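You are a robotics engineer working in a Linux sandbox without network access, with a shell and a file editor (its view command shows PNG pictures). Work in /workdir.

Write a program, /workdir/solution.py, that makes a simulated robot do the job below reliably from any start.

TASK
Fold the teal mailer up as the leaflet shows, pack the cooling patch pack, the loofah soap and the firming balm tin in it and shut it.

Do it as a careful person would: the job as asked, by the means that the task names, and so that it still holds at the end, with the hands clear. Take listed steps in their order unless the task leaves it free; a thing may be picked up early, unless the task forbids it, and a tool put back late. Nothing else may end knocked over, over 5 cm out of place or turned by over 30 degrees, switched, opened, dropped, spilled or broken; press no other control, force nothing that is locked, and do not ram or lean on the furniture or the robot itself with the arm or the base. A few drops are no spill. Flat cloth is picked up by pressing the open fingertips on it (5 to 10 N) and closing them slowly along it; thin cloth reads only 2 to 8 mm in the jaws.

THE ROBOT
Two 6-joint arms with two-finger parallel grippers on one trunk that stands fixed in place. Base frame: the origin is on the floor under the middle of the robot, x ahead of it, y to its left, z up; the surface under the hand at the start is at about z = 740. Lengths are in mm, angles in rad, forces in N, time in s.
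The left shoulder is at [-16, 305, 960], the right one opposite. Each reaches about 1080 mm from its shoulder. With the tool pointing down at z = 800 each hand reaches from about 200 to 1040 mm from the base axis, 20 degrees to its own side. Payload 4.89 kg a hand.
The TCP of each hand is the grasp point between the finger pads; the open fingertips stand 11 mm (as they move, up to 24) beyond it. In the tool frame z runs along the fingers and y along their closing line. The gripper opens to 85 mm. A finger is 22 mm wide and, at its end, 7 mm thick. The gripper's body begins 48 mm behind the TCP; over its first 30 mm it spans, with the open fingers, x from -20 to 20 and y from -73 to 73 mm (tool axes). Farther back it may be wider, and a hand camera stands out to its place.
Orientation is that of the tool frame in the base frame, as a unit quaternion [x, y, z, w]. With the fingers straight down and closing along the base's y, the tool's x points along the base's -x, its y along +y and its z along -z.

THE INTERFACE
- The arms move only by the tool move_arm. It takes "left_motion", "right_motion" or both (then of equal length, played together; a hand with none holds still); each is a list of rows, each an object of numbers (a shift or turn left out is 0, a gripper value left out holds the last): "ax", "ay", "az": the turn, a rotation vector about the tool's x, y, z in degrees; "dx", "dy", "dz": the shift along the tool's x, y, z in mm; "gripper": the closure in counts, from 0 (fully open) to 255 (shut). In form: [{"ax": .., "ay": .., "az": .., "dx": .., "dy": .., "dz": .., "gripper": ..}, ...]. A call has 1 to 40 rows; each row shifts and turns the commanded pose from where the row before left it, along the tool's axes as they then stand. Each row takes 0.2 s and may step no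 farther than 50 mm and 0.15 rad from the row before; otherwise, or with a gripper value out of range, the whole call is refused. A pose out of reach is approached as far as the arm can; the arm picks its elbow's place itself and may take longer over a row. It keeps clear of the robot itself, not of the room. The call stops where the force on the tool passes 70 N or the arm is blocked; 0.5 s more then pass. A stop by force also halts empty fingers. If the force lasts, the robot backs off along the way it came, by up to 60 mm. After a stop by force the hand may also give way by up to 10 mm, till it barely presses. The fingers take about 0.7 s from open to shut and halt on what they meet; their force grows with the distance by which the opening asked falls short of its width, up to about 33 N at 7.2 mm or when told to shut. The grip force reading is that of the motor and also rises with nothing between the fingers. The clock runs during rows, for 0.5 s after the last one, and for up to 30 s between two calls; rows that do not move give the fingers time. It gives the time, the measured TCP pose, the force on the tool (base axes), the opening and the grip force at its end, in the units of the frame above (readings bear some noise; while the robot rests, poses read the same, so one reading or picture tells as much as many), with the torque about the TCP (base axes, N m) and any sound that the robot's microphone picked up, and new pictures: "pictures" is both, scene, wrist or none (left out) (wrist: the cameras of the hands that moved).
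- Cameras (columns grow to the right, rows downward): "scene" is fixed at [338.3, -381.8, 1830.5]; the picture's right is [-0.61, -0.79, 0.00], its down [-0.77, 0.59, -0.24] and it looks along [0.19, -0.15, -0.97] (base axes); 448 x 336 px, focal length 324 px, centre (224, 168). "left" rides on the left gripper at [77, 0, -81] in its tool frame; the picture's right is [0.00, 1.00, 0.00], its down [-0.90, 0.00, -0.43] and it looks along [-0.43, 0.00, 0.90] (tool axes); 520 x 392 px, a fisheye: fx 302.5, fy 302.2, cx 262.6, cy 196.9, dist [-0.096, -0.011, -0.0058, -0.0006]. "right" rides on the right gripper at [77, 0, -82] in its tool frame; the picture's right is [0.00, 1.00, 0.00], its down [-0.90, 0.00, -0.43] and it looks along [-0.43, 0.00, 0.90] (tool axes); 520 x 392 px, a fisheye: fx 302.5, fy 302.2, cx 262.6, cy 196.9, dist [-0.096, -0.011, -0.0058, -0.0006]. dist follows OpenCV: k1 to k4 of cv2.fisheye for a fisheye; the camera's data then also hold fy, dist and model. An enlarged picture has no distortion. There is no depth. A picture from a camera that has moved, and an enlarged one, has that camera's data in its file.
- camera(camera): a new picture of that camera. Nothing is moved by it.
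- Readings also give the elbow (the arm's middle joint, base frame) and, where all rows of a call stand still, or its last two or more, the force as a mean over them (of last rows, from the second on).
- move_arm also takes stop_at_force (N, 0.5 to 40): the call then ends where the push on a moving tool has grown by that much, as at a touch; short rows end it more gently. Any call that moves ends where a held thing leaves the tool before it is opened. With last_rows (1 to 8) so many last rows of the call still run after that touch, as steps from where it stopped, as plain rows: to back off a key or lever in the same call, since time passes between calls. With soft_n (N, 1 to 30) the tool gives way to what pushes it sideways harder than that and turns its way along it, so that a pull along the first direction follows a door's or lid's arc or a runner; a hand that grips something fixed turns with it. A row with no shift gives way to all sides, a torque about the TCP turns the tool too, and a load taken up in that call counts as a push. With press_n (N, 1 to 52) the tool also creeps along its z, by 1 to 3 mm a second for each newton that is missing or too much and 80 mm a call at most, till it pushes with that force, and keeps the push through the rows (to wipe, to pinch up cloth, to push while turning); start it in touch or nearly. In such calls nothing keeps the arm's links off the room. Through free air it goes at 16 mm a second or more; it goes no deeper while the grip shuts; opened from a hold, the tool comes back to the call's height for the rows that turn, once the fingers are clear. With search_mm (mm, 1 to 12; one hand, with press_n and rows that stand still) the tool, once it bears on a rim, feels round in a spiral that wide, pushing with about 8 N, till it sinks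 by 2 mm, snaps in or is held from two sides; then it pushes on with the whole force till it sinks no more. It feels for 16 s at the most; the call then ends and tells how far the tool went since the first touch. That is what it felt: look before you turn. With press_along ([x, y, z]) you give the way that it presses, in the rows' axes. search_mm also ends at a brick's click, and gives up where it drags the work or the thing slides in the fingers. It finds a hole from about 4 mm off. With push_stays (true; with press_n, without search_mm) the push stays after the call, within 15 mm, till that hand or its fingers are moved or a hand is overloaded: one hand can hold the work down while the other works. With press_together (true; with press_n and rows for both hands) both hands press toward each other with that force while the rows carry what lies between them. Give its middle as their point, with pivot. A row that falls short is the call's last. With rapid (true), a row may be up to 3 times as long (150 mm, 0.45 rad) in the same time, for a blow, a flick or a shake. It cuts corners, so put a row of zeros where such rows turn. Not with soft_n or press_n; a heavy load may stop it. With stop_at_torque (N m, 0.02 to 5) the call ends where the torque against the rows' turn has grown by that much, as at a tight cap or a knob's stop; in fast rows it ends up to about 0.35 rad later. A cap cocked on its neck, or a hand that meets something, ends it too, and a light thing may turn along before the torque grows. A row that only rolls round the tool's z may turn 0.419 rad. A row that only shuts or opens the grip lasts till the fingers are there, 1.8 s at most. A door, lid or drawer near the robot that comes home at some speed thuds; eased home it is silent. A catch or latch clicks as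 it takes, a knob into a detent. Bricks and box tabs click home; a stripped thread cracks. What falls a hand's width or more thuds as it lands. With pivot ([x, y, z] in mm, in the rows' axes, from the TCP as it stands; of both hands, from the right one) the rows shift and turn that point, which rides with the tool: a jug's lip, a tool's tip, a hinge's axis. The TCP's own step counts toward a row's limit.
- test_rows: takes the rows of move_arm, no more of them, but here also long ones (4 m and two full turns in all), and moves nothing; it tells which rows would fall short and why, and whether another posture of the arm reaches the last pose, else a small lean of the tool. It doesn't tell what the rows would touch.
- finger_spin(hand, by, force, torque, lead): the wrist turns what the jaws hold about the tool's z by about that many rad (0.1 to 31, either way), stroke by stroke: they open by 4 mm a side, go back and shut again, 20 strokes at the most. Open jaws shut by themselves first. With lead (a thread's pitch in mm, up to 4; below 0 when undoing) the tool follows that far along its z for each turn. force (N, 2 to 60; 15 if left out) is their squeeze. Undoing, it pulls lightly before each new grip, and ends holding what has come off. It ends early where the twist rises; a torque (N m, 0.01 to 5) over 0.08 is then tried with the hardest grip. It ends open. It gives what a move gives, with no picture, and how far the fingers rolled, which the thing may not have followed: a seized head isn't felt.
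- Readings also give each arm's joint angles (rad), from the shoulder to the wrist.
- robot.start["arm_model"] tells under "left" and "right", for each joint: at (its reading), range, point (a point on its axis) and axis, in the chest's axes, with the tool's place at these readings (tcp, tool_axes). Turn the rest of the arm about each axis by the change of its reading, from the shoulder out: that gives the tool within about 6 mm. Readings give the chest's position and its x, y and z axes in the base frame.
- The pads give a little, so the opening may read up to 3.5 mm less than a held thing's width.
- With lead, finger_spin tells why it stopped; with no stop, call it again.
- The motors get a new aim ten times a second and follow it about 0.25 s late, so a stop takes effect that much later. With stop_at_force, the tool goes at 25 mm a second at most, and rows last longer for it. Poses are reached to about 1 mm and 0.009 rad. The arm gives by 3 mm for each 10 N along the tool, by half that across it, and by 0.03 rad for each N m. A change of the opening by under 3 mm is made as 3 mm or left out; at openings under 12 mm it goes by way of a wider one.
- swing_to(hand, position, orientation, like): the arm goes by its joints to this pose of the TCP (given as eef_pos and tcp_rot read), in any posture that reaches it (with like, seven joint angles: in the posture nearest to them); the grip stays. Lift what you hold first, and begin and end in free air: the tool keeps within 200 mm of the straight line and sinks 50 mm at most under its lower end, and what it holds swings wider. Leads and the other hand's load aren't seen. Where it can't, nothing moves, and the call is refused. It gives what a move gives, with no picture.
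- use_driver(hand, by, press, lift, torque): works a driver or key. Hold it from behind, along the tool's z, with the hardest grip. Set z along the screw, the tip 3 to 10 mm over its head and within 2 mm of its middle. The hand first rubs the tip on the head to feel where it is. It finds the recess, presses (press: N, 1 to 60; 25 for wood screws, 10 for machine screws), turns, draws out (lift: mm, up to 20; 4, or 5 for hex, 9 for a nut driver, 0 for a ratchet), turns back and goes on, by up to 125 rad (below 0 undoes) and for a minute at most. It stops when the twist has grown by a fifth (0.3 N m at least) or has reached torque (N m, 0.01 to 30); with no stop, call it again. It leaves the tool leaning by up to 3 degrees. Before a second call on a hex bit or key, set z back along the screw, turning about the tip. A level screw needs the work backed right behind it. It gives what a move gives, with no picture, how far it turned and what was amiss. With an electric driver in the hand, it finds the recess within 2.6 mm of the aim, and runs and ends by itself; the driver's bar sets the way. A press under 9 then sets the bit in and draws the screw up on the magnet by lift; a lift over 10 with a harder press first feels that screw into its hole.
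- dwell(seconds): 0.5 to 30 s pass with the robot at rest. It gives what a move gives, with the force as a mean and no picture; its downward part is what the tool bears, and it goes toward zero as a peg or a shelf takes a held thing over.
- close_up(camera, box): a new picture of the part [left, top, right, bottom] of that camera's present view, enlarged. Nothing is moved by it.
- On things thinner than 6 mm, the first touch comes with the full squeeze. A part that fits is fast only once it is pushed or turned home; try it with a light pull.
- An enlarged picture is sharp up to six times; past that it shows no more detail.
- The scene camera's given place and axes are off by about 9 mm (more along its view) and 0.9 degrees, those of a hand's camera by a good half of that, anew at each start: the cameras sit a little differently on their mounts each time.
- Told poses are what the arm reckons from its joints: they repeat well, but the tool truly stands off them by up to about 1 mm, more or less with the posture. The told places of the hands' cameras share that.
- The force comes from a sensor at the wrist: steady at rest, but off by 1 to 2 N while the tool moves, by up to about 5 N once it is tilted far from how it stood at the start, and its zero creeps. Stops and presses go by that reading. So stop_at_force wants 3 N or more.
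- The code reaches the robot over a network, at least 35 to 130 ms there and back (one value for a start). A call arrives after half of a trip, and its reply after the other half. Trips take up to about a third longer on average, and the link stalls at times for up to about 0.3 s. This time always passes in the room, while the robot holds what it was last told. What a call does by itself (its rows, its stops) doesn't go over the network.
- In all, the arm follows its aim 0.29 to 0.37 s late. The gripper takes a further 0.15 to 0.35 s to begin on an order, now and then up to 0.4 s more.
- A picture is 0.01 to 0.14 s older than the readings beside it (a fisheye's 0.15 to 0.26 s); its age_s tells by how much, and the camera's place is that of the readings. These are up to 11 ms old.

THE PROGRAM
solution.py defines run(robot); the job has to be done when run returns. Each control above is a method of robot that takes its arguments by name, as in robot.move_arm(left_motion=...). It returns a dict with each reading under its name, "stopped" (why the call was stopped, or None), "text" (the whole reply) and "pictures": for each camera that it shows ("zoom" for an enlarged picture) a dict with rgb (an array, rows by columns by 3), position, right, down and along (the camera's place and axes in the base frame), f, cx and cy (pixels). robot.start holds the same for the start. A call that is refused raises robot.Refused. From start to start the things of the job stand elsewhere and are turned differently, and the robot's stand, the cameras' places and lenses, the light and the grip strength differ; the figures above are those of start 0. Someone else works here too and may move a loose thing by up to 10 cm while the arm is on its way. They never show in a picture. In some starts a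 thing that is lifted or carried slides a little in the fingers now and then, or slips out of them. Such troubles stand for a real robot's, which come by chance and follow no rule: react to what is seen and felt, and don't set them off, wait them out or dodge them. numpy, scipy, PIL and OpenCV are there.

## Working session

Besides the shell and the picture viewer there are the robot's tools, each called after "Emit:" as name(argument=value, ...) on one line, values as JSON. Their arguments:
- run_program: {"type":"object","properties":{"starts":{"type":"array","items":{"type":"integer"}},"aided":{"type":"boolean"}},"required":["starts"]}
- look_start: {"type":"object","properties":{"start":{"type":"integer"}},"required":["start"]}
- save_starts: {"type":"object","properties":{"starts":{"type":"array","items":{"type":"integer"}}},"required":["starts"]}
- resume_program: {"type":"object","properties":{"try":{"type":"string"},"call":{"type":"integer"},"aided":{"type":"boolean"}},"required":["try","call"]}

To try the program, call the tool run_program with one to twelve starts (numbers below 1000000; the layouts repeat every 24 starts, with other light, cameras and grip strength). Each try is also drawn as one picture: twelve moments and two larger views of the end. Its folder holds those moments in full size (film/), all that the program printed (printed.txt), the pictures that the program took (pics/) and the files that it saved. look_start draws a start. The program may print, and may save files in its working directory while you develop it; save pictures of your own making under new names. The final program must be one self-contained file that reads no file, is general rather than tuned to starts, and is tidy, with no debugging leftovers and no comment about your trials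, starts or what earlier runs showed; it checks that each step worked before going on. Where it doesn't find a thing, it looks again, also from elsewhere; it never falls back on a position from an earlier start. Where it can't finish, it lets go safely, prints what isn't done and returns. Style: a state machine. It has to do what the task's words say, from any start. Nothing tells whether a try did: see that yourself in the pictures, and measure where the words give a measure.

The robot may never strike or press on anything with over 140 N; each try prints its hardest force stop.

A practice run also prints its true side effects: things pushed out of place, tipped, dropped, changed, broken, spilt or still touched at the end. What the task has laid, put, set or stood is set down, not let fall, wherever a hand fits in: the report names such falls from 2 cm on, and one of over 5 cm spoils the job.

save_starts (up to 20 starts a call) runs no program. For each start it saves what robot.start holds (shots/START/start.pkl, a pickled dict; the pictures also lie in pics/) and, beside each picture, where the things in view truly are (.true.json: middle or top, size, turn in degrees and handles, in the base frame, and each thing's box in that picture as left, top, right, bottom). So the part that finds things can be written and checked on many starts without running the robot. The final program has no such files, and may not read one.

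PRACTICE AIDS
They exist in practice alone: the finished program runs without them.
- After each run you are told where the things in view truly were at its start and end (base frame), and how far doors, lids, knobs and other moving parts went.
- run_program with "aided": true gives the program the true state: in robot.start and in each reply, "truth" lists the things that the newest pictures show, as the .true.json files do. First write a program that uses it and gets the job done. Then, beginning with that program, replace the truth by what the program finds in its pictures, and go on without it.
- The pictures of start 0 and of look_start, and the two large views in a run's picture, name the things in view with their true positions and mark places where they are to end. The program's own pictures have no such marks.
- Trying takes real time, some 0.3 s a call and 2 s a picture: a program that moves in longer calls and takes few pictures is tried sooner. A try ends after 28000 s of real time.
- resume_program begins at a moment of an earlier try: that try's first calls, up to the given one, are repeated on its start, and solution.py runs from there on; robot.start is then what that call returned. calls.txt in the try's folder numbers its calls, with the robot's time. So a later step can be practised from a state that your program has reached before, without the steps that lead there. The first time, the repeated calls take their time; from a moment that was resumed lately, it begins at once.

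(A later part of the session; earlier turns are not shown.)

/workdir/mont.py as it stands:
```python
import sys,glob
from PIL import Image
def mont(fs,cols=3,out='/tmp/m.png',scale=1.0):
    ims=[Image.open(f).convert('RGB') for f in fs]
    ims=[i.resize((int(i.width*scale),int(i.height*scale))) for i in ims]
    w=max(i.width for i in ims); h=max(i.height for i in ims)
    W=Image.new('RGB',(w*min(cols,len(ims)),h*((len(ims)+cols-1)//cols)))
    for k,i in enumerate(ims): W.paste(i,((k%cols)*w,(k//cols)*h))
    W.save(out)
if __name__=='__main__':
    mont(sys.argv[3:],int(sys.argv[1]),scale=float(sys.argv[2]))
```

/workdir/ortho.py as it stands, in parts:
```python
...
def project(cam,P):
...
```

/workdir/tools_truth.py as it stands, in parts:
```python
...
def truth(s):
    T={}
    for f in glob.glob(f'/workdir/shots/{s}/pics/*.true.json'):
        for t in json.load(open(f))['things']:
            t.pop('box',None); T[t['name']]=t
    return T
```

```bash
cd /workdir && for f in x1 x3 t2 t4 t8 t3 u3 u4 u5 u6; do echo "#### $f"; cat dev/$f.py; done
```

```text
#### x1
CARD=3.0
def carry(arms,D,hand,t,goal):
    c=np.array(t['centre']); spin=wrap(t['yaw'],180); R=attitude(spin=spin)
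    p=np.array([c[0],c[1],740.0])
    hand.move([(p+UP*90,R),(p+UP*1,R)],width=75)
    print('open',hand.read('grip_width'),75)
    for w in (t["size"][1]+2,t["size"][1]-2):
        hand.set_grip(w); print(w,hand.read('grip_width'),hand.read('grip_force'),hand.force())
    g=np.array([*goal,740.])
    hand.move([(p+UP*15,R),(g+UP*15,R),(g+UP*2,R)],step=25); print(hand.read('grip_width'),hand.force())
    hand.set_grip(75); hand.shift(UP*100); hand.sync()
def drag(arms,D,F,G):
    mid=np.array([0,15.,0]); dyaw=wrap(G.yaw-F.yaw)
    arm=turn(UP,-dyaw/2)@np.array([0,-100.,0])
    grips={h:F.local(F.point(mid)+h.side*arm) for h in arms.both}
    rots={h:attitude((0,-15*h.side),-dyaw/2) for h in arms.both}
    rots={h:turn(UP,-dyaw/2)@attitude((0,-15*h.side),0) for h in arms.both}
    arms.move({h:[(F.point(grips[h])+UP*60,rots[h]),(F.point(grips[h])+UP*14,None)] for h in arms.both},{h:SHUT for h in arms.both})
    for h in arms.both:
        h.touch(-UP*20,6); D.hand(h,F,'touch')
    arms.move({h:[(h.tip-UP*7,None)] for h in arms.both})
    z={h:h.tip[2]-740 for h in arms.both}
    for h in arms.both: D.hand(h,F,'pressed')
    paths={h:[] for h in arms.both}
    for t in span(0,1,0.1):
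        c=F.point(mid)*(1-t)+G.point(mid)*t; K=Frame(c,F.yaw+t*dyaw)
        for h in arms.both: paths[h].append((K.point(grips[h]-mid)+UP*z[h],turn(UP,t*dyaw)@rots[h]))
    arms.move(paths,step=12)
    for h in arms.both: D.hand(h,G,'dragged')
    arms.move({h:[(h.tip+UP*20,None),(h.tip+UP*120+np.array([0,-100*h.side,0]),None)] for h in arms.both})
    for h in arms.both: h.sync()
def run(robot):
    arms=Arms(robot); D=Dev(arms); F=D.frame(); L,Rr=arms.both
    carry(arms,D,L,D.T['loofah soap'],(340,480))
    carry(arms,D,L,D.T['cooling patch pack'],(440,560))
    drag(arms,D,F,Frame([579,181,740],-75))
    D.look(); D.angles('drag')
#### x3
def push(arms,D,S,F,plan):
    down,way=S.finger_path(F,*plan)
    hand=min(arms.both,key=lambda h:max(np.abs(way-flat(h.axis)).max(),abs(down-flat(h.axis)))+1000*(np.abs(way-flat(h.axis)).min()<340))
    other=arms.on(-hand.side)
    far=max(np.abs(way-flat(hand.axis)).max(),abs(down-flat(hand.axis)))
    to=flat(hand.axis)-way[len(way)//2]; to/=abs(to); lean=to*np.clip((far-880)/3,0,25)
    R=attitude((lean.real,lean.imag),0)
    park=np.array([450,-430*other.side,950.])
    arms.move({hand:[(solid(down,820),R),(solid(down,752),R)],other:[(park,attitude())]})
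    hand.touch(-UP*20,4); z=hand.tip[2]+0.3
    hand.move([(solid(c,z),None) for c in way],step=12)
    back=(way[-2]-way[-1])*0.5
    hand.move([(solid(way[-1]+back,z),None),(solid(way[-1]+back,830),None)]); hand.sync()
    print(' ',hand.name,S.strokes[plan[0]],plan[1],z)
def _place(robot):
    arms=Arms(robot); D=Dev(arms); D.look(); G=Frame([590,210,740],-45)
    S=Slider(arms,Frame([193,417,740],-45),[(440,560),(340,480)])
    for i in range(6):
        F=D.frame(); m=S.miss(flat(F.origin),heading(F.yaw),G); D.angles('miss %.0f'%m)
        if m<18: break
        t=time.process_time(); plan=S.plan(F,G,12); 
        if plan is None: break
        k,n=plan; print('  plan %.1fs'%(time.process_time()-t),np.round(flat(F.origin)+heading(F.yaw)*S.shifts[k,n]),round(F.yaw+np.angle(S.turns[k,n],deg=True)))
        push(arms,D,S,F,plan); D.look()
    arms.move({h:[G.pose((220*h.side,0,120),tool(20*h.side))] for h in arms.both})
    D.look(); D.angles("end"); return arms,D
#### t2
def slide_to(arms,D,S,G,near=18):
    for i in range(7):
        F=D.frame(); m=S.miss(flat(F.origin),heading(F.yaw),G); D.angles('miss %.0f'%m)
        if m<near: break
        plan=S.plan(F,G,12)
        if plan is None: break
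        push(arms,D,S,F,plan); D.look()
def _run(robot):
    arms=Arms(robot); D=Dev(arms); D.look(); T=Frame([193,417,740],-45)
    S=Slider(arms,T,[(440,560),(340,480)])
    slide_to(arms,D,S,Frame(T.point(425,82,0),-45))
    F=D.frame(); print(T.local(F.origin)); W,H=arms.right,arms.left
    print(robot.test_rows(left_motion=[{'dz':1}])['text'])
    rot,path=raise_front(arms,F,W,30,0); D.hand(H,F)
    for i in range(0,len(path),4):
        W.move([F.pose(p,rot) for p in path[i:i+4]],step=8,pictures='wrist'); D.hand(W,F,i); D.angles()
    arms.wait(7)
    W.move([F.pose(p,rot) for p in path[-3:10:-3]]+[F.pose((25,-130,90),rot)],step=12); W.sync()
    let_go(H); D.look('right','scene'); D.angles('rest')
#### t4
def seesaw(arms,D,F,T):
    W,H=arms.left,arms.right; s=-1
    corner=np.array([28,-HALF_DEPTH-WALL+12,CARD]); lever=-T.local(F.point(corner))[1]; print('lever',lever)
    rot=tool(0,0,90); tip=corner-[0,7.5,0]
    start=behind_lid(F,s,10); out=(start[0]+F.rot@np.array([100*s,0,10]),start[1])
    arms.move({W:[(out[0]+UP*80,out[1]),out],H:[F.pose(tip+UP*80,rot),F.pose(tip+UP*8,rot)]},{W:SHUT,H:SHUT})
    H.move([F.pose(tip-UP*(lever*0.42+1.5),rot)],step=4); D.look(); D.angles('tipped'); print(D.T['tuck flap']['centre']); D.hand(H,F)
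    W.move([start],step=25)
    H.move([F.pose(tip+UP*5,rot)],step=4)
    H.shift(UP*40)
    hold_down(H,F,25,-15,tool(20,-10,0),30); D.look(); D.angles('held')
    W.move([behind_lid(F,s,a) for a in span(10,100,6)],step=25); D.look(); D.angles('100'); D.hand(W,F)
    W.move([behind_lid(F,s,a) for a in span(100,42,8)],step=30); W.move([drawn_back((W.tip,W.rot),60)]); D.look(); D.angles('42')
    let_go(H,50)
    W.move([F.pose((-180,-40,200),tool(-20,0,0))])
    F=D.frame(); rot,path=raise_front(arms,F,W,30,0)
    W.move([F.pose(p,rot) for p in path],step=8,pictures='wrist'); D.hand(W,F); D.angles()
    arms.wait(7)
    W.move([F.pose(p,rot) for p in path[-3:10:-3]]+[F.pose((-25,-130,90),rot)],step=12); W.sync()
    let_go(H); D.look('left','scene'); D.angles('rest')
def run(robot):
    arms=Arms(robot); D=Dev(arms); D.look(); T=Frame([193,417,740],-45)
    S=Slider(arms,T,[(440,560),(340,480)])
    slide_to(arms,D,S,Frame(T.point(440,72,0),-45),12)
    F=D.frame(); print(T.local(F.origin)); seesaw(arms,D,F,T)
#### t8
def back2(arms,D,F,W):
    H=arms.on(-W.side); s=W.side
    start=behind_lid(F,s,24)
    W.move([F.pose((200*s,120,200),tool(35*s,0,0)),drawn_back(start,70)],width=SHUT)
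    hold_down(H,F,-165*s,10,tool(-22*s,10,-90*s),35); W.move([start],step=25)
    W.move([behind_lid(F,s,a) for a in span(24,135,7)],step=25); D.look(); D.angles('135'); D.hand(W,F)
    W.move([behind_lid(F,s,a) for a in span(135,58,8)],step=30); D.look(); D.angles('rest')
    first=behind_wall(F,s,68); b=F.rot@np.array([0,65.,0])
    W.move([(first[0]+b+F.rot@np.array([80*s,0,40]),first[1]),(first[0]+b,None),first],step=30); D.look(); D.angles('behind')
    W.move([behind_wall(F,s,a) for a in span(68,130,8)]+[behind_wall(F,s,149,54*cos(50)/cos(31))],step=7); D.look(); D.angles('149'); D.hand(W,F)
    arms.wait(8)
    W.move([behind_wall(F,s,a) for a in span(140,76,12)]+[(first[0]+b,None),(first[0]+b+F.rot@np.array([150*s,0,120]),None)],step=20); D.look(); D.angles('rest')
    let_go(H)
def run(robot):
    arms=Arms(robot); D=Dev(arms); D.look(); F=D.frame(); L,R=arms.both
    back2(arms,D,F,L); F=D.frame()
    L.move([F.pose((-250,0,200),tool(0,0,0))])
    drag(R,F,Frame([650,150,740],-70)); D.look(); D.angles('dragged'); F=D.frame()
    hold_side(R,F); ears(arms,D,F,L); let_go(R); hold_side(L,F); ears(arms,D,F,R); let_go(L); D.look(); F=D.frame()
    side(arms,D,F,R); D.zoom(F)
#### t3
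def back(arms,D,F,W):
    H=arms.on(-W.side); s=W.side
    grip_front_wall(F,H); D.hand(H,F,'grip')
    start=behind_lid(F,s,10); out=(start[0]+F.rot@np.array([110*s,0,10]),start[1])
    arms.move({W:[(out[0]+UP*80,out[1]),out]},{W:SHUT})
    H.move([on_front_wall(F,H,15,15),on_front_wall(F,H,30,30)],step=15,angle=5); D.look(); D.angles('lifted'); print(D.T['lid']['centre'],D.T['tuck flap']['centre']); D.hand(H,F)
    W.move([start],step=25)
    H.move([on_front_wall(F,H,15,15),on_front_wall(F,H,5,1)],step=10,angle=4); D.look(); D.angles('lowered'); D.hand(H,F)
    release_front_wall(F,H)
    hold_down(H,F,-25*s,-20,tool(-20*s,-10,0),30); D.hand(H,F); D.look(); D.angles('held')
    W.move([behind_lid(F,s,a) for a in span(10,95,6)],step=25); D.look(); D.angles('95'); D.hand(W,F)
    W.move([behind_lid(F,s,a) for a in span(95,42,8)],step=30); D.look(); D.angles('42')
    let_go(H,110); hold_side(H,F); D.hand(H,F)
    W.move([behind_lid(F,s,a) for a in span(42,140,7)],step=25); D.look(); D.angles('140'); D.hand(W,F)
    arms.wait(7)
    W.move([behind_lid(F,s,a) for a in span(140,74,8)],step=30); W.move([drawn_back((W.tip,W.rot),120)]); D.look(); D.angles('rest')
def ears(arms,D,F,W):
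    s=W.side
    for e in (-1,1):
        first=ear_pose(F,s,e,0,16)
        W.move([drawn_back(first,110),first],width=SHUT)
        W.move([ear_pose(F,s,e,a) for a in span(-10,140,10)],step=10)
        arms.wait(4)
        W.move([ear_pose(F,s,e,a) for a in span(140,60,16)]+[drawn_back(ear_pose(F,s,e,60),110)],step=25,pictures='wrist'); D.angles('rest')
def _run(robot):
    arms=Arms(robot); D=Dev(arms); D.look(); F=D.frame(); L,R=arms.both
    back(arms,D,F,L); F=D.frame()
    ears(arms,D,F,L); let_go(R); D.look(); F=D.frame(); hold_side(L,F); ears(arms,D,F,R); let_go(L); D.zoom(F); D.angles()
#### u3
def over(box,side,x,z,width,ly=-25,y=-18):
    rot=tool(0,ly,0)
    return *box.pose(np.array([(x+width/2)*side,y-(z-30)*0.2,z])+reach_of_tips(width)*rot[:,2],rot),width
def run(robot):
    arms=Arms(robot); D=Dev(arms); F=Frame([653,152,740],-70); H,W=arms.both; s=1; H.width=W.width=0
    def rep(tag):
        D.look('right'); D.angles(tag); D.hand(W,F); D.hand(H,F)
    W.move([over(F,s,56,84,0),over(F,s,50,82,66),over(F,s,46,56,66),over(F,s,46,42,56),over(F,s,48,34,48),over(F,s,66,32,30)],step=4); rep('30')
    H.set_grip(35); H.move([drawn_back((H.tip,H.rot),100)]); rep('free')
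    r=tool(-30,0,0)
    H.move([F.pose((-120,0,265),r),F.pose((0,125,265),r),F.pose((0,125,205),r)],SHUT); rep('behind')
    H.move([F.pose((0,45,205),r)],step=8); rep('pushed')
    H.move([F.pose((0,100,215),r),F.pose((0,100,265),r),F.pose((0,10,265),r)]); rep('left')
    W.move([over(F,s,84,32,12)],step=3); rep('12')
    r=tool(-45,-5,0)
    H.move([F.pose((40,10,150),r),F.pose((86,22,85),r)]); rep('above')
    for z in (70,65,60,55):
        H.move([F.pose((86,22,z),r)],step=2); rep(z)
    H.move([F.pose((50,10,130),r)]); rep('off')
    W.set_grip(35); rep('open')
#### u4
def run(robot):
    arms=Arms(robot); D=Dev(arms); F=Frame([652.5,150,740],-70); H,W=arms.both; s=1; H.width=0; W.width=12
    def rep(tag):
        D.look('right'); D.angles(tag); D.hand(H,F)
    r=tool(-33,-5,0)
    H.move([F.pose((50,10,150),r),F.pose((91,22,85),r)]);
    for z in (68,63,58,54):
        H.move([F.pose((91,22,z),r)],step=2); rep(z)
    W.set_grip(SHUT); rep('pinch'); D.hand(W,F); W.set_grip(14)
    H.move([F.pose((70,10,110),r)]); rep('off')
    W.set_grip(35); rep('open')
#### u5
def astride(box,side,x,z,width):
    rot=tool(0,-25,0)
    return *box.pose(np.array([(x+width/2)*side,-18-(z-30)*0.2,z])+reach_of_tips(width)*rot[:,2],rot),width
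def side(arms,D,F,W,wall):
    s=W.side; H=arms.on(-s)
    start=under_side(F,s,8); out=(start[0]+F.rot@np.array([45*s,0,0]),start[1])
    arms.move({H:[drawn_back(wall_grip(F,H,wall),90)],W:[(out[0]+UP*70,out[1]),out]},{H:45,W:SHUT})
    H.move([wall_grip(F,H,wall)],step=25); H.set_grip(SHUT)
    H.move([wall_grip(F,H,wall,lift=25,roll=7)],step=10)
    W.move([start],step=15)
    H.move([wall_grip(F,H,88,10),wall_grip(F,H,88,-4)],step=12); D.look(W.name); D.angles('lowered'); D.hand(H,F)
    W.move([under_side(F,s,a) for a in span(8,100,7)]+[over_side(F,s,SIDE_X-50*sin(b)+9*cos(b),62.5+50*cos(b)+4*sin(b),30-b/4,0) for b in span(15,55,10)],step=15)
    W.move([astride(F,s,*p) for p in ((56,84,0),(50,82,66))],step=4); D.look(W.name); D.angles('open')
    W.move([astride(F,s,*p) for p in ((46,56,66),(46,42,56),(48,34,48),(66,32,30))],step=5); D.look(W.name); D.angles('30')
    arms.clicks=0
    W.move([astride(F,s,84,32,12)],step=3); D.look(W.name); D.angles('12'); D.hand(W,F)
    W.set_grip(SHUT); D.look(W.name); D.angles('shut'); D.hand(W,F); W.set_grip(12)
    H.set_grip(35); H.move([drawn_back((H.tip,H.rot),100)])
    if not arms.clicks:
        r=tool(-33*s,-5,0)
        H.move([F.pose((50*s,10,150),r),F.pose((91*s,22,85),r)],SHUT)
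        for z in (63,57,51):
            H.move([F.pose((91*s,22,z),r)],step=2); W.set_grip(SHUT); W.set_grip(12); D.look(W.name); D.angles(z); D.hand(H,F)
            if arms.clicks: break
        H.move([F.pose((70*s,10,110),r),F.pose((-100*s,-20,160),r)])
    W.set_grip(30); W.move([drawn_back((W.tip,W.rot),110)]); D.look(W.name); D.angles('done')
def run(robot):
    arms=Arms(robot); D=Dev(arms); F=Frame([652,151,740],-70); L,R=arms.both; print(list(robot.start))
    L.move([F.pose((-150,-20,170),tool(-30,0,0))],SHUT); R.move([drawn_back((R.tip,R.rot),110)])
    side(arms,D,F,L,87); D.zoom(F)
#### u6
def pick(arms,D,hand,t,lean=0):
    c=np.array(t['centre']); out=c[:2]-hand.axis[:2]; head=np.degrees(np.arctan2(out[1],out[0]))
    yaw=head if t['size'][0]==t['size'][1] else t['yaw']
    K=Frame([c[0],c[1],740],head+wrap(yaw-head,180)-90); r=tool(0,-lean,0); z=5+11*sin(lean)
    hand.move([K.pose((0,0,110),r)],75); hand.move([K.pose((0,0,z),r)],step=25)
    hand.set_grip(t['size'][1]-3); print(t['name'],hand.read('grip_width'),hand.read('grip_force'))
    hand.move([K.pose((0,0,z+90),r)],step=25)
    return r,z
def put(arms,D,hand,F,t,r,z,x,y,to=None):
    hand.move([F.pose((210*hand.side,-40,z+90),r),F.pose((x,-20,z+90),r),F.pose((x,y,z+70),r),F.pose((x,y,z+10),r)],step=30)
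    hand.touch(-UP*12,4); D.hand(hand,F,'put')
    hand.set_grip(t['size'][1]+4); hand.move([F.pose((x,y,80),r)],step=20)
    if to is not None:
        s=np.sign(to); half=t['size'][1]/2+7.5; r=tool(0,-10,0)
        hand.move([F.pose((x-s*(half+5),y,80),r)],SHUT)
        hand.move([F.pose((x-s*(half+5),y,12),r)],step=20); hand.move([F.pose((to-s*half,y,12),r),F.pose((to-s*(half+3),y,12),r)],step=6); hand.move([F.pose((to-s*(half+3),y,90),r)])
    D.look(hand.name); print(F.local(D.T[t['name']]['centre']),D.T[t['name']]['yaw']); D.angles()
def packing(robot):
    arms=Arms(robot); D=Dev(arms); F=D.frame(); L,R=arms.both; D.look(); I=dict(D.T); I['loofah soap']=dict(name='loofah soap',centre=[340,479,750],size=[66,44,20],yaw=-97)
    R.move([F.pose((230,-60,200),tool(0,0,0))],SHUT)
    r=tool(0,-10,0); L.move([F.pose((-90,0,110),r)],SHUT); L.move([F.pose((-90,0,68),r)]); L.press(28); arms.wait(2); let_go(L); D.look('left'); D.angles('pressed'); F=D.frame()
    t=I['cooling patch pack']; r,z=pick(arms,D,L,t,8); put(arms,D,L,F,t,r,z,-18,2,-53)
    L.move([F.pose((-230,-60,150),tool(0,0,0))])
    F=D.frame(); t=I['firming balm tin']; r,z=pick(arms,D,R,t,33); put(arms,D,R,F,t,r,z,15,22,51)
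    R.move([F.pose((230,-60,200),tool(0,0,0))],SHUT)
    F=D.frame(); t=I['loofah soap']; r,z=pick(arms,D,L,t,8); put(arms,D,L,F,t,r,z,3,-12)
    L.move([F.pose((-230,-60,150),tool(0,0,0))]); D.zoom(F)
    return arms,D
```

```bash
cd /workdir && cat runs/044_start9/printed.txt | head -8; ls runs/044_start9/pics | tail -30; python3 mont.py 4 0.8 $(ls runs/044_start9/pics/*.png | tail -12)
```

```text
40 t=566 BW=89 FW=89 LFE=90 LIW=88 LLW=-11 LOW=90 LWT=91 L=3 RIW=92 RLW=24 ROW=90 RWT=88 TF=1 [653.0, 160.0, 742.0] -71.0 0
wing t=569 BW=89 FW=89 LFE=90 LIW=88 LLW=-2 LOW=90 LWT=91 L=-3 RIW=92 RLW=146 ROW=90 RWT=88 TF=1 [653.0, 160.0, 742.0] -71.0 0
   right tip=[ 58.1  28.5 128.2] cmd=[ 57.5  29.1 127.5] F=[ 0.9 -1.4  0.3] w=0.0 st=687
rest t=576 BW=89 FW=89 LFE=90 LIW=88 LLW=-2 LOW=90 LWT=91 L=-1 RIW=92 RLW=83 ROW=90 RWT=88 TF=1 [654.0, 160.0, 741.0] -71.0 0
40 t=593 BW=91 FW=89 LFE=90 LIW=88 LLW=14 LOW=90 LWT=91 L=10 RFE=90 RIW=92 RLW=82 ROW=90 RWT=88 TF=1 [653.0, 160.0, 742.0] -71.0 0
wing t=596 BW=91 FW=89 LFE=90 LIW=88 LLW=152 LOW=90 LWT=91 L=-4 RFE=90 RIW=92 RLW=82 ROW=90 RWT=88 TF=1 [653.0, 160.0, 742.0] -70.0 0
   left tip=[-54.7  33.4 126.5] cmd=[-53.8  32.8 127.5] F=[-1.8 -0.9  0.4] w=0.0 st=438
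rest t=603 BW=89 FW=89 LFE=90 LIW=88 LLW=87 LOW=90 LWT=91 L=-1 RFE=90 RIW=92 RLW=82 ROW=90 RWT=88 TF=1 [654.0, 160.0, 741.0] -71.0 0
353_left.json
353_left.png
355_left.json
355_left.png
358_left.json
358_left.png
363_scene.json
363_scene.png
368_scene.json
368_scene.png
370_right.json
370_right.png
372_right.json
372_right.png
373_left.json
373_left.png
375_right.json
375_right.png
377_right.json
377_right.png
379_right.json
379_right.png
381_right.json
381_right.png
383_right.json
383_right.png
391_right.json
391_right.png
393_left.json
393_left.png
```

View /tmp/m.png

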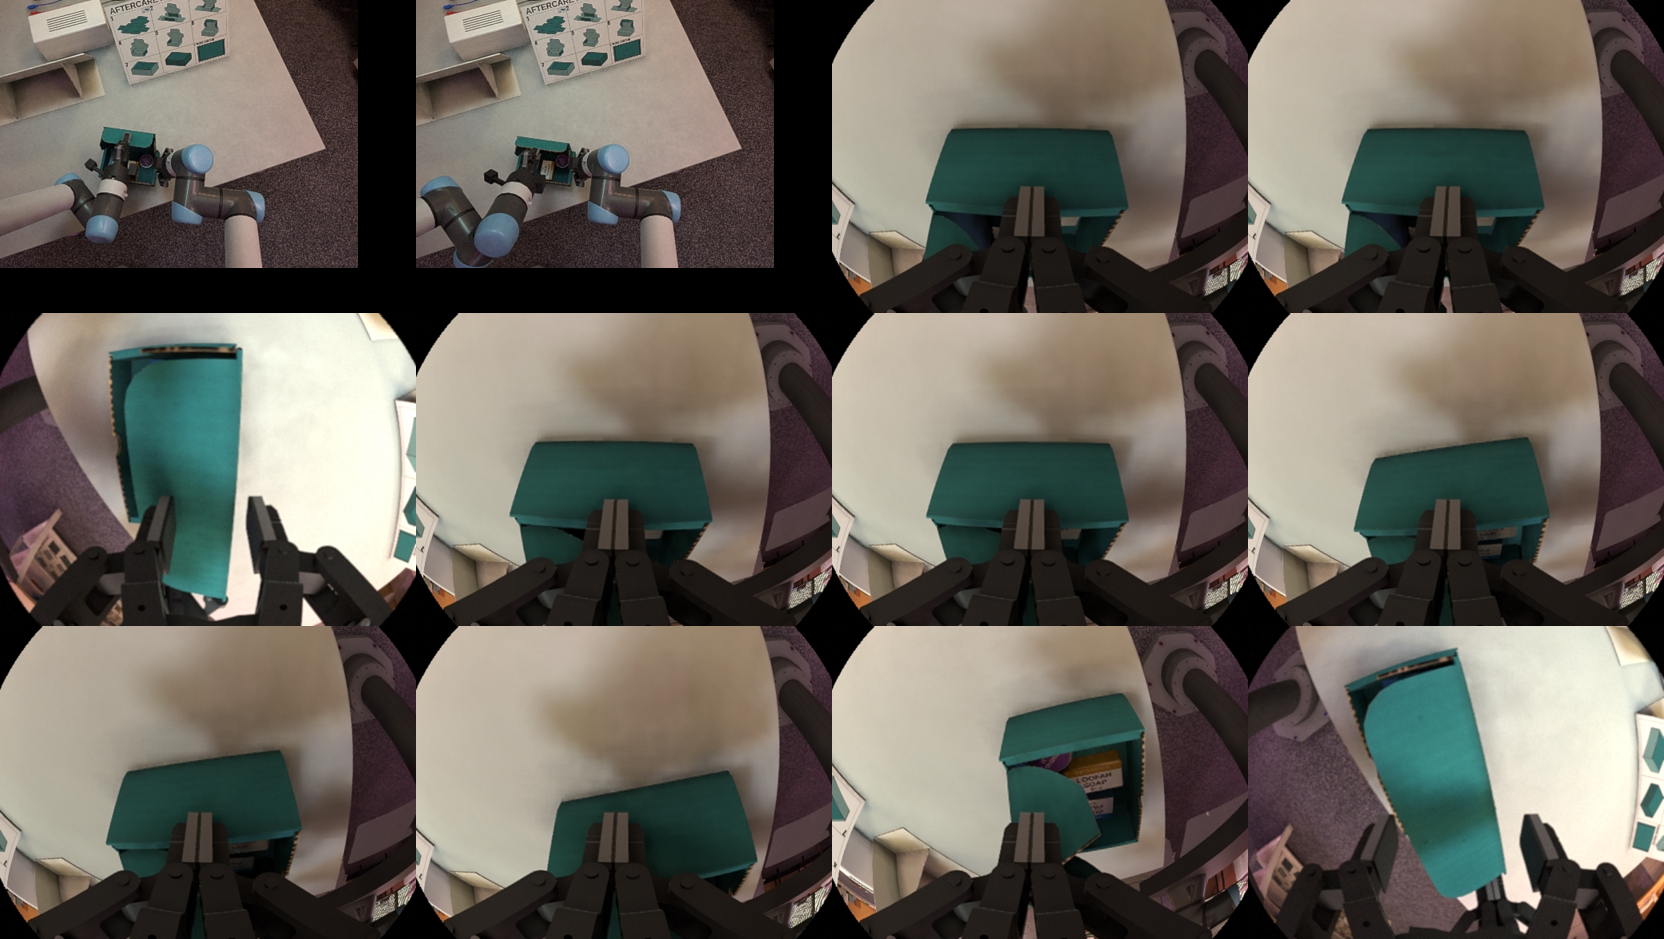

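```bash
cd /workdir
cat tools_truth.py ortho.py; python3 - <<'E'
import pickle,json,glob
for s in range(24):
    d=pickle.load(open(f'shots/{s}/start.pkl','rb'))
    T={}
    for f in glob.glob(f'shots/{s}/pics/*.true.json'):
        j=json.load(open(f))
        for t in (j if isinstance(j,list) else j.get('things',j)): T[t['name']]=t
    if s==0: print(list(d)); print(T.keys())
    g=lambda n:(T[n].get('centre'),T[n].get('yaw')) if n in T else None
    print(s,d['left_eef_pos'],d['right_eef_pos'],g('teal mailer'),g('cooling patch pack'),g('loofah soap'),g('firming balm tin'))
E
```

```text
import json,glob,pickle,numpy as np
def truth(s):
    T={}
    for f in glob.glob(f'/workdir/shots/{s}/pics/*.true.json'):
        for t in json.load(open(f))['things']:
            t.pop('box',None); T[t['name']]=t
    return T
import numpy as np, cv2, pickle, json
def project(cam,P):
    d=np.asarray(P,float)-np.asarray(cam['position'])
    x=d@np.asarray(cam['right']); y=d@np.asarray(cam['down']); z=d@np.asarray(cam['along'])
    if cam.get('model')=='fisheye':
        r=np.hypot(x,y)+1e-9; th=np.arctan2(r,z); k=cam['dist']; t2=th*th
        td=th*(1+t2*(k[0]+t2*(k[1]+t2*(k[2]+t2*k[3]))))
        return np.stack([cam['f']*td*x/r+cam['cx'],cam['fy']*td*y/r+cam['cy']],-1)
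    return np.stack([cam['f']*x/z+cam['cx'],cam['f']*y/z+cam['cy']],-1)
['stopped', 'text', 'clock', 'left_eef_pos', 'left_tcp_rot', 'left_wrist_force', 'left_wrist_torque', 'left_grip_width', 'left_grip_force', 'left_joint angles', 'left_elbow', 'right_eef_pos', 'right_tcp_rot', 'right_wrist_force', 'right_wrist_torque', 'right_grip_width', 'right_grip_force', 'right_joint angles', 'right_elbow', 'chest position', 'chest axes', 'pictures', 'arm_model']
dict_keys(['teal mailer', 'cooling patch pack', 'teal mailer inside', 'loofah soap', 'firming balm tin', 'teal mailer front wall', 'teal mailer back wall', 'teal mailer right outer wall', 'teal mailer right front ear', 'teal mailer left outer wall', 'teal mailer left front ear', 'teal mailer right back ear', 'teal mailer right wall top', 'teal mailer left back ear', 'teal mailer left wall top', 'teal mailer right inner wall'])
0 [556.0, -70.6, 1051.3] [427.5, -520.5, 994.5] ([440.0, -509.0, 741.0], -79.0) ([679.0, -121.0, 749.0], 96.0) ([416.0, -99.0, 750.0], 50.0) ([506.0, -909.0, 749.0], 130.0)
1 [663.8, 343.9, 996.4] [582.6, -263.3, 996.1] ([770.0, -36.0, 741.0], -39.0) ([673.0, 277.0, 749.0], 142.0) ([496.0, 221.0, 750.0], -152.0) ([1045.0, -287.0, 749.0], -103.0)
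2 [466.6, -84.2, 1041.5] [431.0, -529.0, 975.6] ([591.0, -465.0, 741.0], -75.0) ([679.0, -155.0, 749.0], -106.0) ([515.0, -193.0, 750.0], -62.0) ([757.0, -728.0, 749.0], -37.0)
3 [620.4, 164.3, 997.5] [562.1, -301.1, 1077.5] ([766.0, -60.0, 741.0], -154.0) ([610.0, 188.0, 749.0], -83.0) ([520.0, 115.0, 750.0], 171.0) ([1009.0, -318.0, 749.0], 73.0)
4 [469.3, -66.7, 1081.2] [433.8, -657.6, 981.5] ([508.0, -613.0, 741.0], -76.0) ([625.0, -136.0, 749.0], -6.0) ([499.0, -265.0, 750.0], 148.0) ([677.0, -863.0, 749.0], 173.0)
5 [536.7, 161.5, 1065.9] [577.4, -340.4, 1040.1] ([716.0, -102.0, 741.0], -31.0) ([667.0, 309.0, 749.0], 125.0) ([408.0, 146.0, 750.0], -165.0) ([907.0, -301.0, 749.0], -60.0)
6 [467.9, -80.6, 996.0] [415.4, -477.5, 983.7] ([433.0, -486.0, 741.0], -82.0) ([690.0, -102.0, 749.0], -7.0) ([647.0, -301.0, 750.0], -37.0) ([466.0, -779.0, 749.0], -27.0)
7 [665.3, 263.4, 989.3] [676.3, -270.4, 1056.3] ([750.0, -44.0, 741.0], -28.0) ([482.0, 116.0, 749.0], 15.0) ([565.0, 183.0, 750.0], -149.0) ([881.0, -237.0, 749.0], -90.0)
8 [597.2, 229.5, 1035.0] [636.1, -270.7, 1045.2] ([699.0, -79.0, 741.0], -70.0) ([443.0, 31.0, 749.0], 168.0) ([526.0, 103.0, 750.0], -8.0) ([1029.0, -105.0, 749.0], 91.0)
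9 [651.4, 443.6, 1038.4] [636.6, -92.5, 1025.5] ([734.0, 91.0, 741.0], -19.0) ([563.0, 356.0, 749.0], 53.0) ([419.0, 309.0, 750.0], -97.0) ([1046.0, -174.0, 749.0], 58.0)
10 [533.5, 278.1, 1015.5] [651.2, -204.6, 1064.2] ([748.0, -1.0, 741.0], -46.0) ([499.0, 368.0, 749.0], 53.0) ([519.0, 220.0, 750.0], -122.0) ([1021.0, -157.0, 749.0], -144.0)
11 [560.0, -18.4, 1052.7] [537.3, -581.1, 1000.7] ([461.0, -473.0, 741.0], -110.0) ([688.0, -303.0, 749.0], 27.0) ([417.0, -131.0, 750.0], 8.0) ([496.0, -883.0, 749.0], 127.0)
12 [581.2, 303.9, 1050.9] [514.1, -223.4, 1076.7] ([765.0, -66.0, 741.0], -33.0) ([455.0, 241.0, 749.0], -4.0) ([705.0, 273.0, 750.0], -152.0) ([936.0, -295.0, 749.0], 154.0)
13 [558.3, -45.5, 980.1] [395.9, -457.4, 1058.6] ([424.0, -511.0, 741.0], -86.0) ([495.0, -95.0, 749.0], -27.0) ([635.0, -227.0, 750.0], -107.0) ([524.0, -818.0, 749.0], 52.0)
14 [627.1, 403.1, 985.3] [554.2, -81.1, 1060.6] ([728.0, 155.0, 741.0], -70.0) ([485.0, 367.0, 749.0], -17.0) ([550.0, 263.0, 750.0], -144.0) ([932.0, -126.0, 749.0], 159.0)
15 [470.4, -60.7, 1008.8] [326.6, -504.4, 983.8] ([589.0, -471.0, 741.0], 60.0) ([565.0, -60.0, 749.0], 27.0) ([780.0, -309.0, 750.0], 60.0) ([681.0, -840.0, 749.0], -39.0)
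16 [471.9, -43.7, 1016.5] [410.6, -517.9, 1071.7] ([422.0, -469.0, 741.0], -105.0) ([651.0, -184.0, 749.0], 11.0) ([595.0, -306.0, 750.0], 142.0) ([567.0, -816.0, 749.0], -162.0)
17 [583.0, 347.8, 1026.2] [590.1, -133.4, 1028.4] ([784.0, 70.0, 741.0], -131.0) ([743.0, 294.0, 749.0], -175.0) ([602.0, 255.0, 750.0], 46.0) ([1016.0, -178.0, 749.0], 106.0)
18 [560.1, -3.1, 997.4] [468.0, -622.1, 975.4] ([585.0, -526.0, 741.0], 70.0) ([519.0, -245.0, 749.0], -15.0) ([531.0, -136.0, 750.0], -62.0) ([437.0, -781.0, 749.0], -175.0)
19 [560.6, -1.9, 1031.6] [468.7, -529.4, 1050.0] ([512.0, -515.0, 741.0], -66.0) ([452.0, -87.0, 749.0], -67.0) ([468.0, -189.0, 750.0], -172.0) ([450.0, -908.0, 749.0], 109.0)
20 [569.4, 458.0, 1053.5] [560.0, -1.6, 1013.0] ([708.0, 155.0, 741.0], -76.0) ([510.0, 482.0, 749.0], 136.0) ([578.0, 360.0, 750.0], -87.0) ([884.0, -3.0, 749.0], -6.0)
21 [533.9, 170.0, 1047.3] [551.7, -351.9, 1020.1] ([746.0, -112.0, 741.0], -59.0) ([556.0, 95.0, 749.0], -152.0) ([518.0, 277.0, 750.0], -155.0) ([971.0, -377.0, 749.0], -145.0)
22 [526.8, 191.7, 1055.2] [611.5, -376.2, 983.8] ([718.0, -169.0, 741.0], -76.0) ([580.0, 169.0, 749.0], -128.0) ([531.0, 261.0, 750.0], 32.0) ([967.0, -461.0, 749.0], 41.0)
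23 [467.8, -78.0, 1058.4] [410.3, -496.3, 1070.5] ([568.0, -593.0, 741.0], 99.0) ([432.0, -248.0, 749.0], -3.0) ([525.0, -97.0, 750.0], 15.0) ([482.0, -847.0, 749.0], 26.0)
```

```bash
cd /workdir && cat > /tmp/col.py <<'E'
import sys; sys.path.insert(0,'/workdir')
import pickle,numpy as np,cv2
from tools_truth import truth
from ortho import project
np.set_printoptions(precision=0,suppress=True,linewidth=200)
for s in range(24):
    d=pickle.load(open(f'shots/{s}/start.pkl','rb')); T=truth(s)
    line=f'{s:2d}'
    for c,cam in d['pictures'].items():
        im=cam['rgb'].astype(float)
        r,g,b=im[...,0],im[...,1],im[...,2]
        m=(g>1.35*r+5)&(g>b*0.85)&(g>25)
        m=cv2.erode(m.astype(np.uint8),np.ones((5,5)))>0
        ring=(cv2.dilate(m.astype(np.uint8),np.ones((31,31)))>0)&(r>90)
        if m.sum()>200: line+=f'  {c[0]} teal{np.median(im[m],0)} tab{np.median(im[ring],0)}'
    print(line)
print({k:(v if k!='rgb' else v.shape) for k,v in d['pictures']['left'].items()})
print({k:(v if k!='rgb' else v.shape) for k,v in d['pictures']['scene'].items()})
E
python3 /tmp/col.py; python3 mont.py 4 0.85 $(for s in 0 2 6 11 13 15 16 23; do echo shots/$s/pics/*scene.png; done) $(for s in 0 2 6 11; do echo shots/$s/pics/*right.png; done)  $(for s in 0 2 6 11; do echo shots/$s/pics/*left.png; done)
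```

```text
 0  s teal[50. 97. 92.] tab[150. 142. 133.]  r teal[ 56. 104.  98.] tab[156. 145. 135.]  l teal[ 61. 118. 115.] tab[162. 161. 153.]
 1  s teal[ 53. 101.  99.] tab[151. 147. 142.]  r teal[ 70. 130. 125.] tab[182. 173. 163.]  l teal[ 61. 117. 111.] tab[164. 162. 151.]
 2  s teal[ 57. 109. 100.] tab[161. 153. 138.]  r teal[ 84. 158. 151.] tab[202. 195. 183.]  l teal[ 88. 167. 164.] tab[186. 191. 185.]
 3  s teal[ 59. 108. 106.] tab[166. 155. 150.]  r teal[ 68. 125. 124.] tab[178. 166. 161.]  l teal[ 74. 133. 127.] tab[194. 177. 166.]
 4  s teal[ 61. 112. 107.] tab[173. 163. 152.]  r teal[ 88. 161. 162.] tab[108. 177. 177.]  l teal[105. 198. 197.] tab[123. 210. 207.]
 5  s teal[51. 99. 95.] tab[152. 149. 140.]  r teal[ 67. 120. 112.] tab[178. 165. 150.]  l teal[ 72. 132. 124.] tab[187. 176. 162.]
 6  s teal[ 66. 119. 115.] tab[188. 177. 166.]  r teal[ 92. 162. 162.] tab[ 99. 170. 170.]  l teal[ 79. 144. 141.] tab[199. 185. 178.]
 7  s teal[ 71. 131. 123.] tab[186. 178. 165.]  r teal[ 67. 122. 116.] tab[172. 162. 150.]  l teal[ 64. 120. 112.] tab[168. 157. 146.]
 8  s teal[ 53. 103.  97.] tab[149. 146. 136.]  r teal[ 62. 114. 106.] tab[168. 156. 143.]  l teal[ 74. 139. 132.] tab[188. 183. 172.]
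 9  s teal[ 57. 110. 104.] tab[162. 157. 147.]  r teal[ 71. 131. 123.] tab[182. 173. 159.]  l teal[ 87. 166. 158.] tab[197. 192. 182.]
10  s teal[ 53. 100.  96.] tab[150. 145. 135.]  r teal[ 66. 121. 117.] tab[174. 163. 154.]  l teal[ 75. 141. 138.] tab[192. 186. 178.]
11  s teal[ 57. 100.  94.] tab[157. 147. 139.]  r teal[ 61. 109. 106.] tab[164. 151. 142.]  l teal[ 62. 106. 101.] tab[163. 143. 133.]
12  s teal[ 69. 124. 116.] tab[187. 171. 158.]  r teal[ 80. 142. 134.] tab[204. 190. 175.]  l teal[ 55. 104.  99.] tab[152. 144. 134.]
13  s teal[53. 99. 92.] tab[156. 145. 132.]  r teal[ 72. 129. 123.] tab[192. 176. 165.]  l teal[ 77. 136. 126.] tab[202. 186. 169.]
14  s teal[ 59. 106. 102.] tab[164. 151. 143.]  r teal[ 70. 129. 124.] tab[181. 171. 161.]  l teal[ 65. 122. 118.] tab[177. 170. 162.]
15  s teal[ 56. 106. 104.] tab[164. 159. 149.]  r teal[ 82. 145. 140.] tab[200. 183. 174.]  l teal[ 80. 150. 149.] tab[201. 194. 190.]
16  s teal[53. 96. 90.] tab[158. 148. 135.]  r teal[ 72. 130. 123.] tab[192. 183. 169.]  l teal[ 59. 110. 109.] tab[159. 154. 148.]
17  s teal[50. 94. 89.] tab[148. 140. 130.]  r teal[ 61. 112. 105.] tab[164. 153. 141.]  l teal[ 65. 123. 118.] tab[176. 169. 160.]
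18  s teal[47. 89. 87.] tab[141. 137. 129.]  r teal[ 58. 113. 117.] tab[153. 151. 152.]  l teal[ 66. 124. 121.] tab[174. 168. 159.]
19  s teal[ 59. 110. 105.] tab[158. 149. 141.]  r teal[ 75. 137. 132.] tab[188. 177. 167.]  l teal[ 73. 132. 127.] tab[183. 169. 159.]
20  s teal[ 69. 125. 116.] tab[189. 179. 163.]  r teal[ 83. 154. 148.] tab[205. 198. 187.]  l teal[ 81. 154. 150.] tab[207. 199. 191.]
21  s teal[ 57. 104.  99.] tab[159. 148. 139.]  r teal[ 65. 117. 116.] tab[171. 159. 153.]  l teal[ 73. 138. 135.] tab[189. 183. 176.]
22  s teal[ 69. 125. 122.] tab[197. 181. 174.]  r teal[ 89. 140. 132.] tab[ 99. 150. 140.]  l teal[ 81. 141. 139.] tab[198. 180. 174.]
23  s teal[ 63. 115. 111.] tab[179. 166. 157.]  r teal[ 68. 127. 125.] tab[182. 175. 168.]  l teal[ 75. 140. 136.] tab[192. 183. 173.]
{'position': array([ 391.,  -78., 1140.]), 'right': array([-0.,  1., -0.]), 'down': array([1., 0., 0.]), 'along': array([ 0., -0., -1.]), 'f': 302.5, 'cx': 262.6, 'cy': 196.9, 'fy': 302.2, 'dist': array([-0., -0., -0., -0.]), 'model': 'fisheye', 'age_s': 0.235, 'rgb': (392, 520, 3)}
{'position': array([ 106., -629., 2090.]), 'right': array([ 0., -1.,  0.]), 'down': array([-1., -0., -0.]), 'along': array([ 0.,  0., -1.]), 'f': 461.6, 'cx': 224.0, 'cy': 168.0, 'age_s': 0.038, 'rgb': (336, 448, 3)}
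```

View /tmp/m.png

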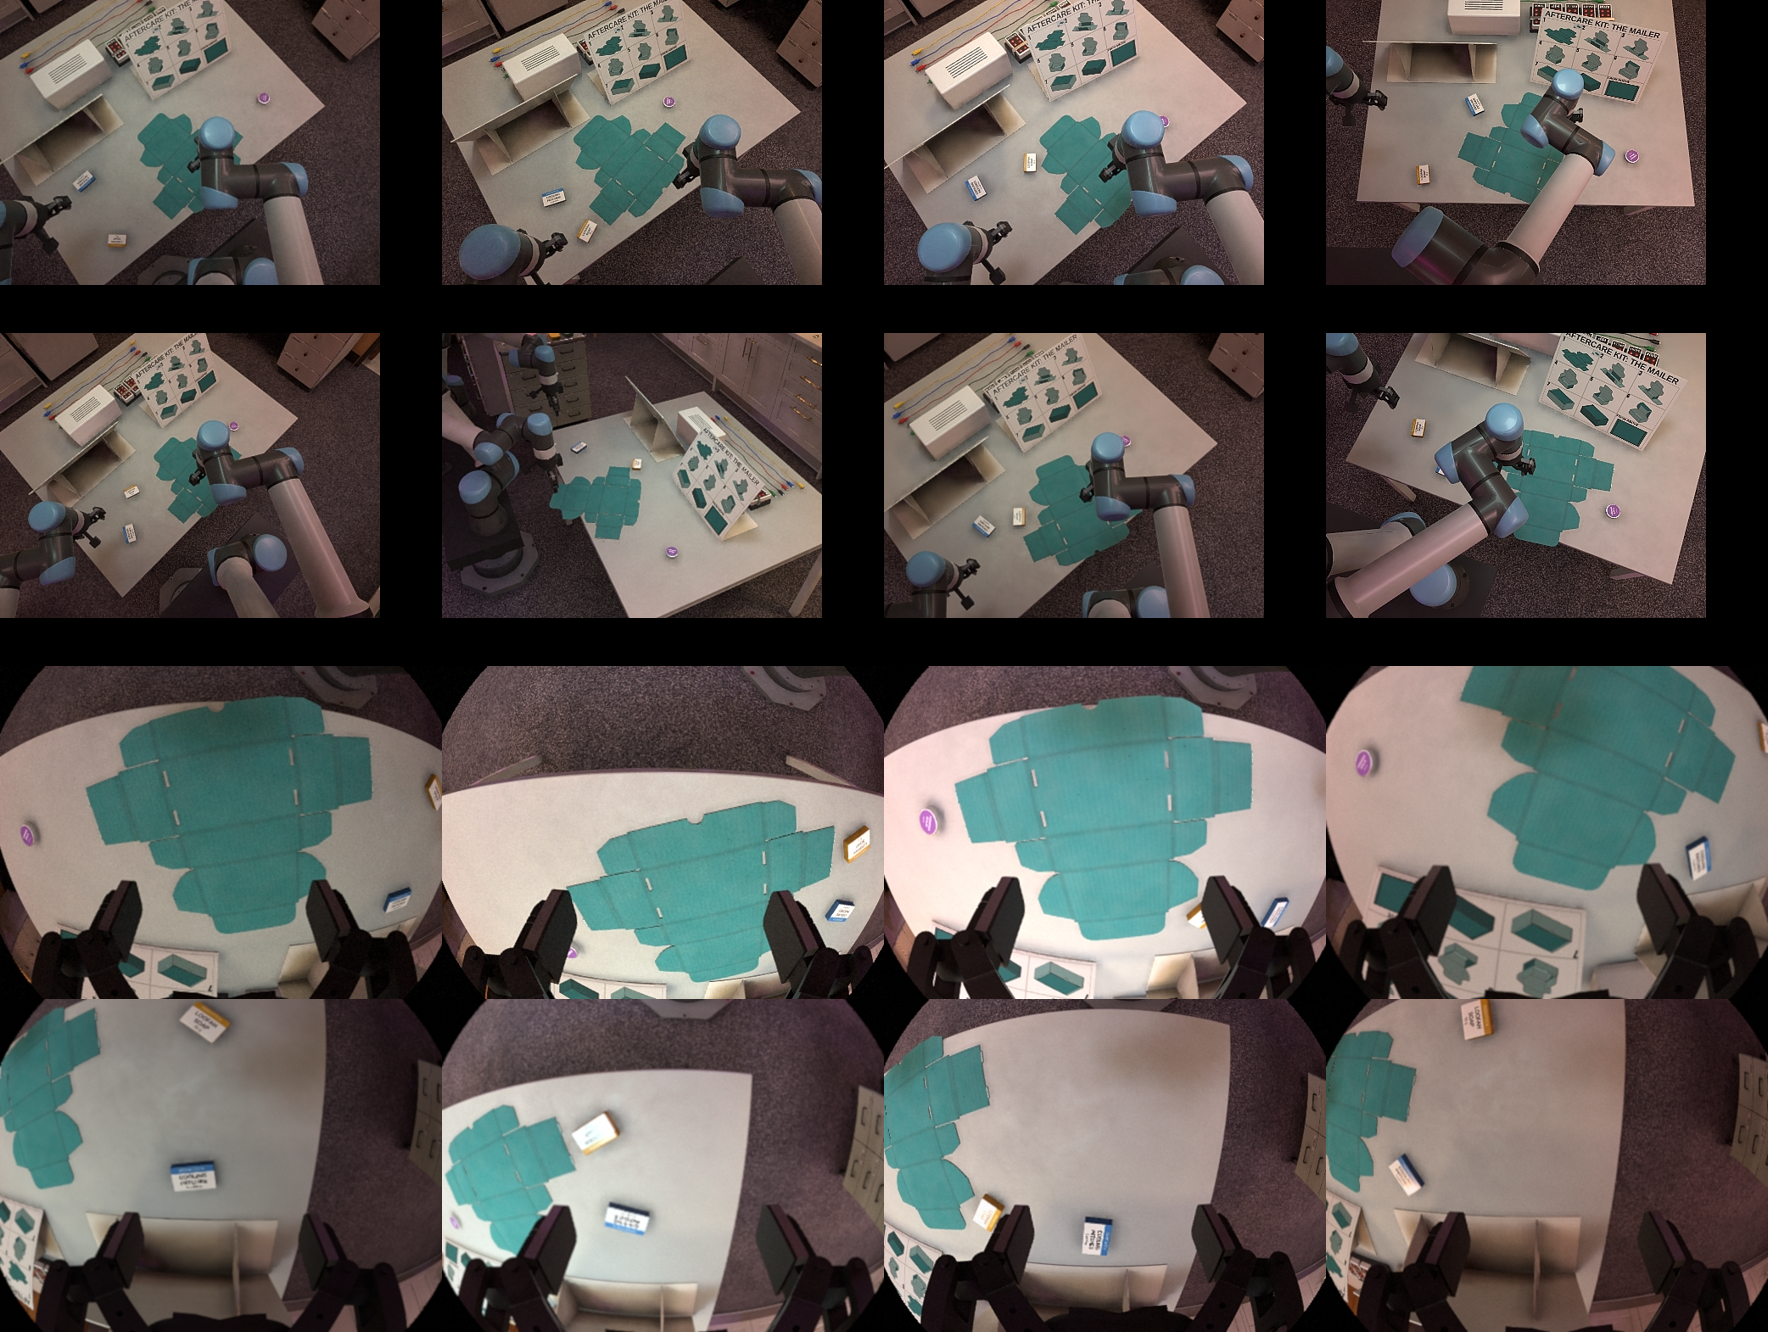

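```bash
cd /workdir && cat > /tmp/it.py <<'E'
import sys; sys.path.insert(0,'/workdir')
import pickle,numpy as np,cv2
from tools_truth import truth
from ortho import project
rows=[]
for name in ('cooling patch pack','loofah soap','firming balm tin'):
    c=[]
    for s in range(24):
        d=pickle.load(open(f'shots/{s}/start.pkl','rb')); T=truth(s)
        if name not in T: continue
        P=np.array(T[name]['centre'])
        for k in ('left','right'):
            cam=d['pictures'][k]; u=project(cam,P).astype(int)
            if 45<u[0]<475 and 45<u[1]<225+ (60 if name[0]=='c' else 0): c.append((np.linalg.norm(P-cam['position']),cam['rgb'][u[1]-40:u[1]+40,u[0]-40:u[0]+40]))
    c.sort(key=lambda t:t[0]); c=[cv2.resize(i,None,fx=2.2,fy=2.2,interpolation=cv2.INTER_CUBIC) for _,i in c[:9]]
    c+= [np.zeros((176,176,3),np.uint8)]*(9-len(c)); rows.append(np.hstack(c))
cv2.imwrite('/tmp/m.png',np.vstack(rows)[...,::-1])
print(truth(9)['cooling patch pack'],truth(9)['teal mailer inside'])
E
python3 /tmp/it.py; ls pics runs | head -80; ls runs/00[1-4]*/pics
```

```text
{'name': 'cooling patch pack', 'centre': [563.0, 356.0, 749.0], 'size': [75.0, 46.0, 18.0], 'yaw': 53.0, 'tilt': 0, 'foot_top_z': [740.0, 758.0]} {'name': 'teal mailer inside', 'top': [735.0, 94.0, 743.0], 'size': [142.0, 86.0], 'yaw': -19.0}
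pics:

runs:
003_start3
004_start21
005_start8
006_start8
007_start8
008_start8
009_start8
010_start8
011_start8
012_start8
013_start8
014_start8
015_start9
016_start9
017_start9
018_start9
019_start9
020_start9
021_start9
022_start9
023_start9
024_start9
025_start9
026_start0
027_start9
028_start9
029_start9
030_start9
031_start9
032_start9
033_start9
034_start9
035_start9
036_start9
037_start9
038_start9
039_start9
040_start9
041_start9
042_start9
043_start9
044_start9
runs/003_start3/pics:
000_left.json
000_left.png
000_right.json
000_right.png
000_scene.json
000_scene.png
001_zoom.json
001_zoom.png
002_zoom.json
002_zoom.png
003_zoom.json
003_zoom.png
004_zoom.json
004_zoom.png
005_zoom.json
005_zoom.png
006_zoom.json
006_zoom.png
007_zoom.json
007_zoom.png
008_zoom.json
008_zoom.png

runs/004_start21/pics:
000_left.json
000_left.png
000_right.json
000_right.png
000_scene.json
000_scene.png
008_right.json
008_right.png
008_scene.json
008_scene.png
009_left.json
009_left.png
013_right.json
013_right.png
013_scene.json
013_scene.png
014_left.json
014_left.png
```

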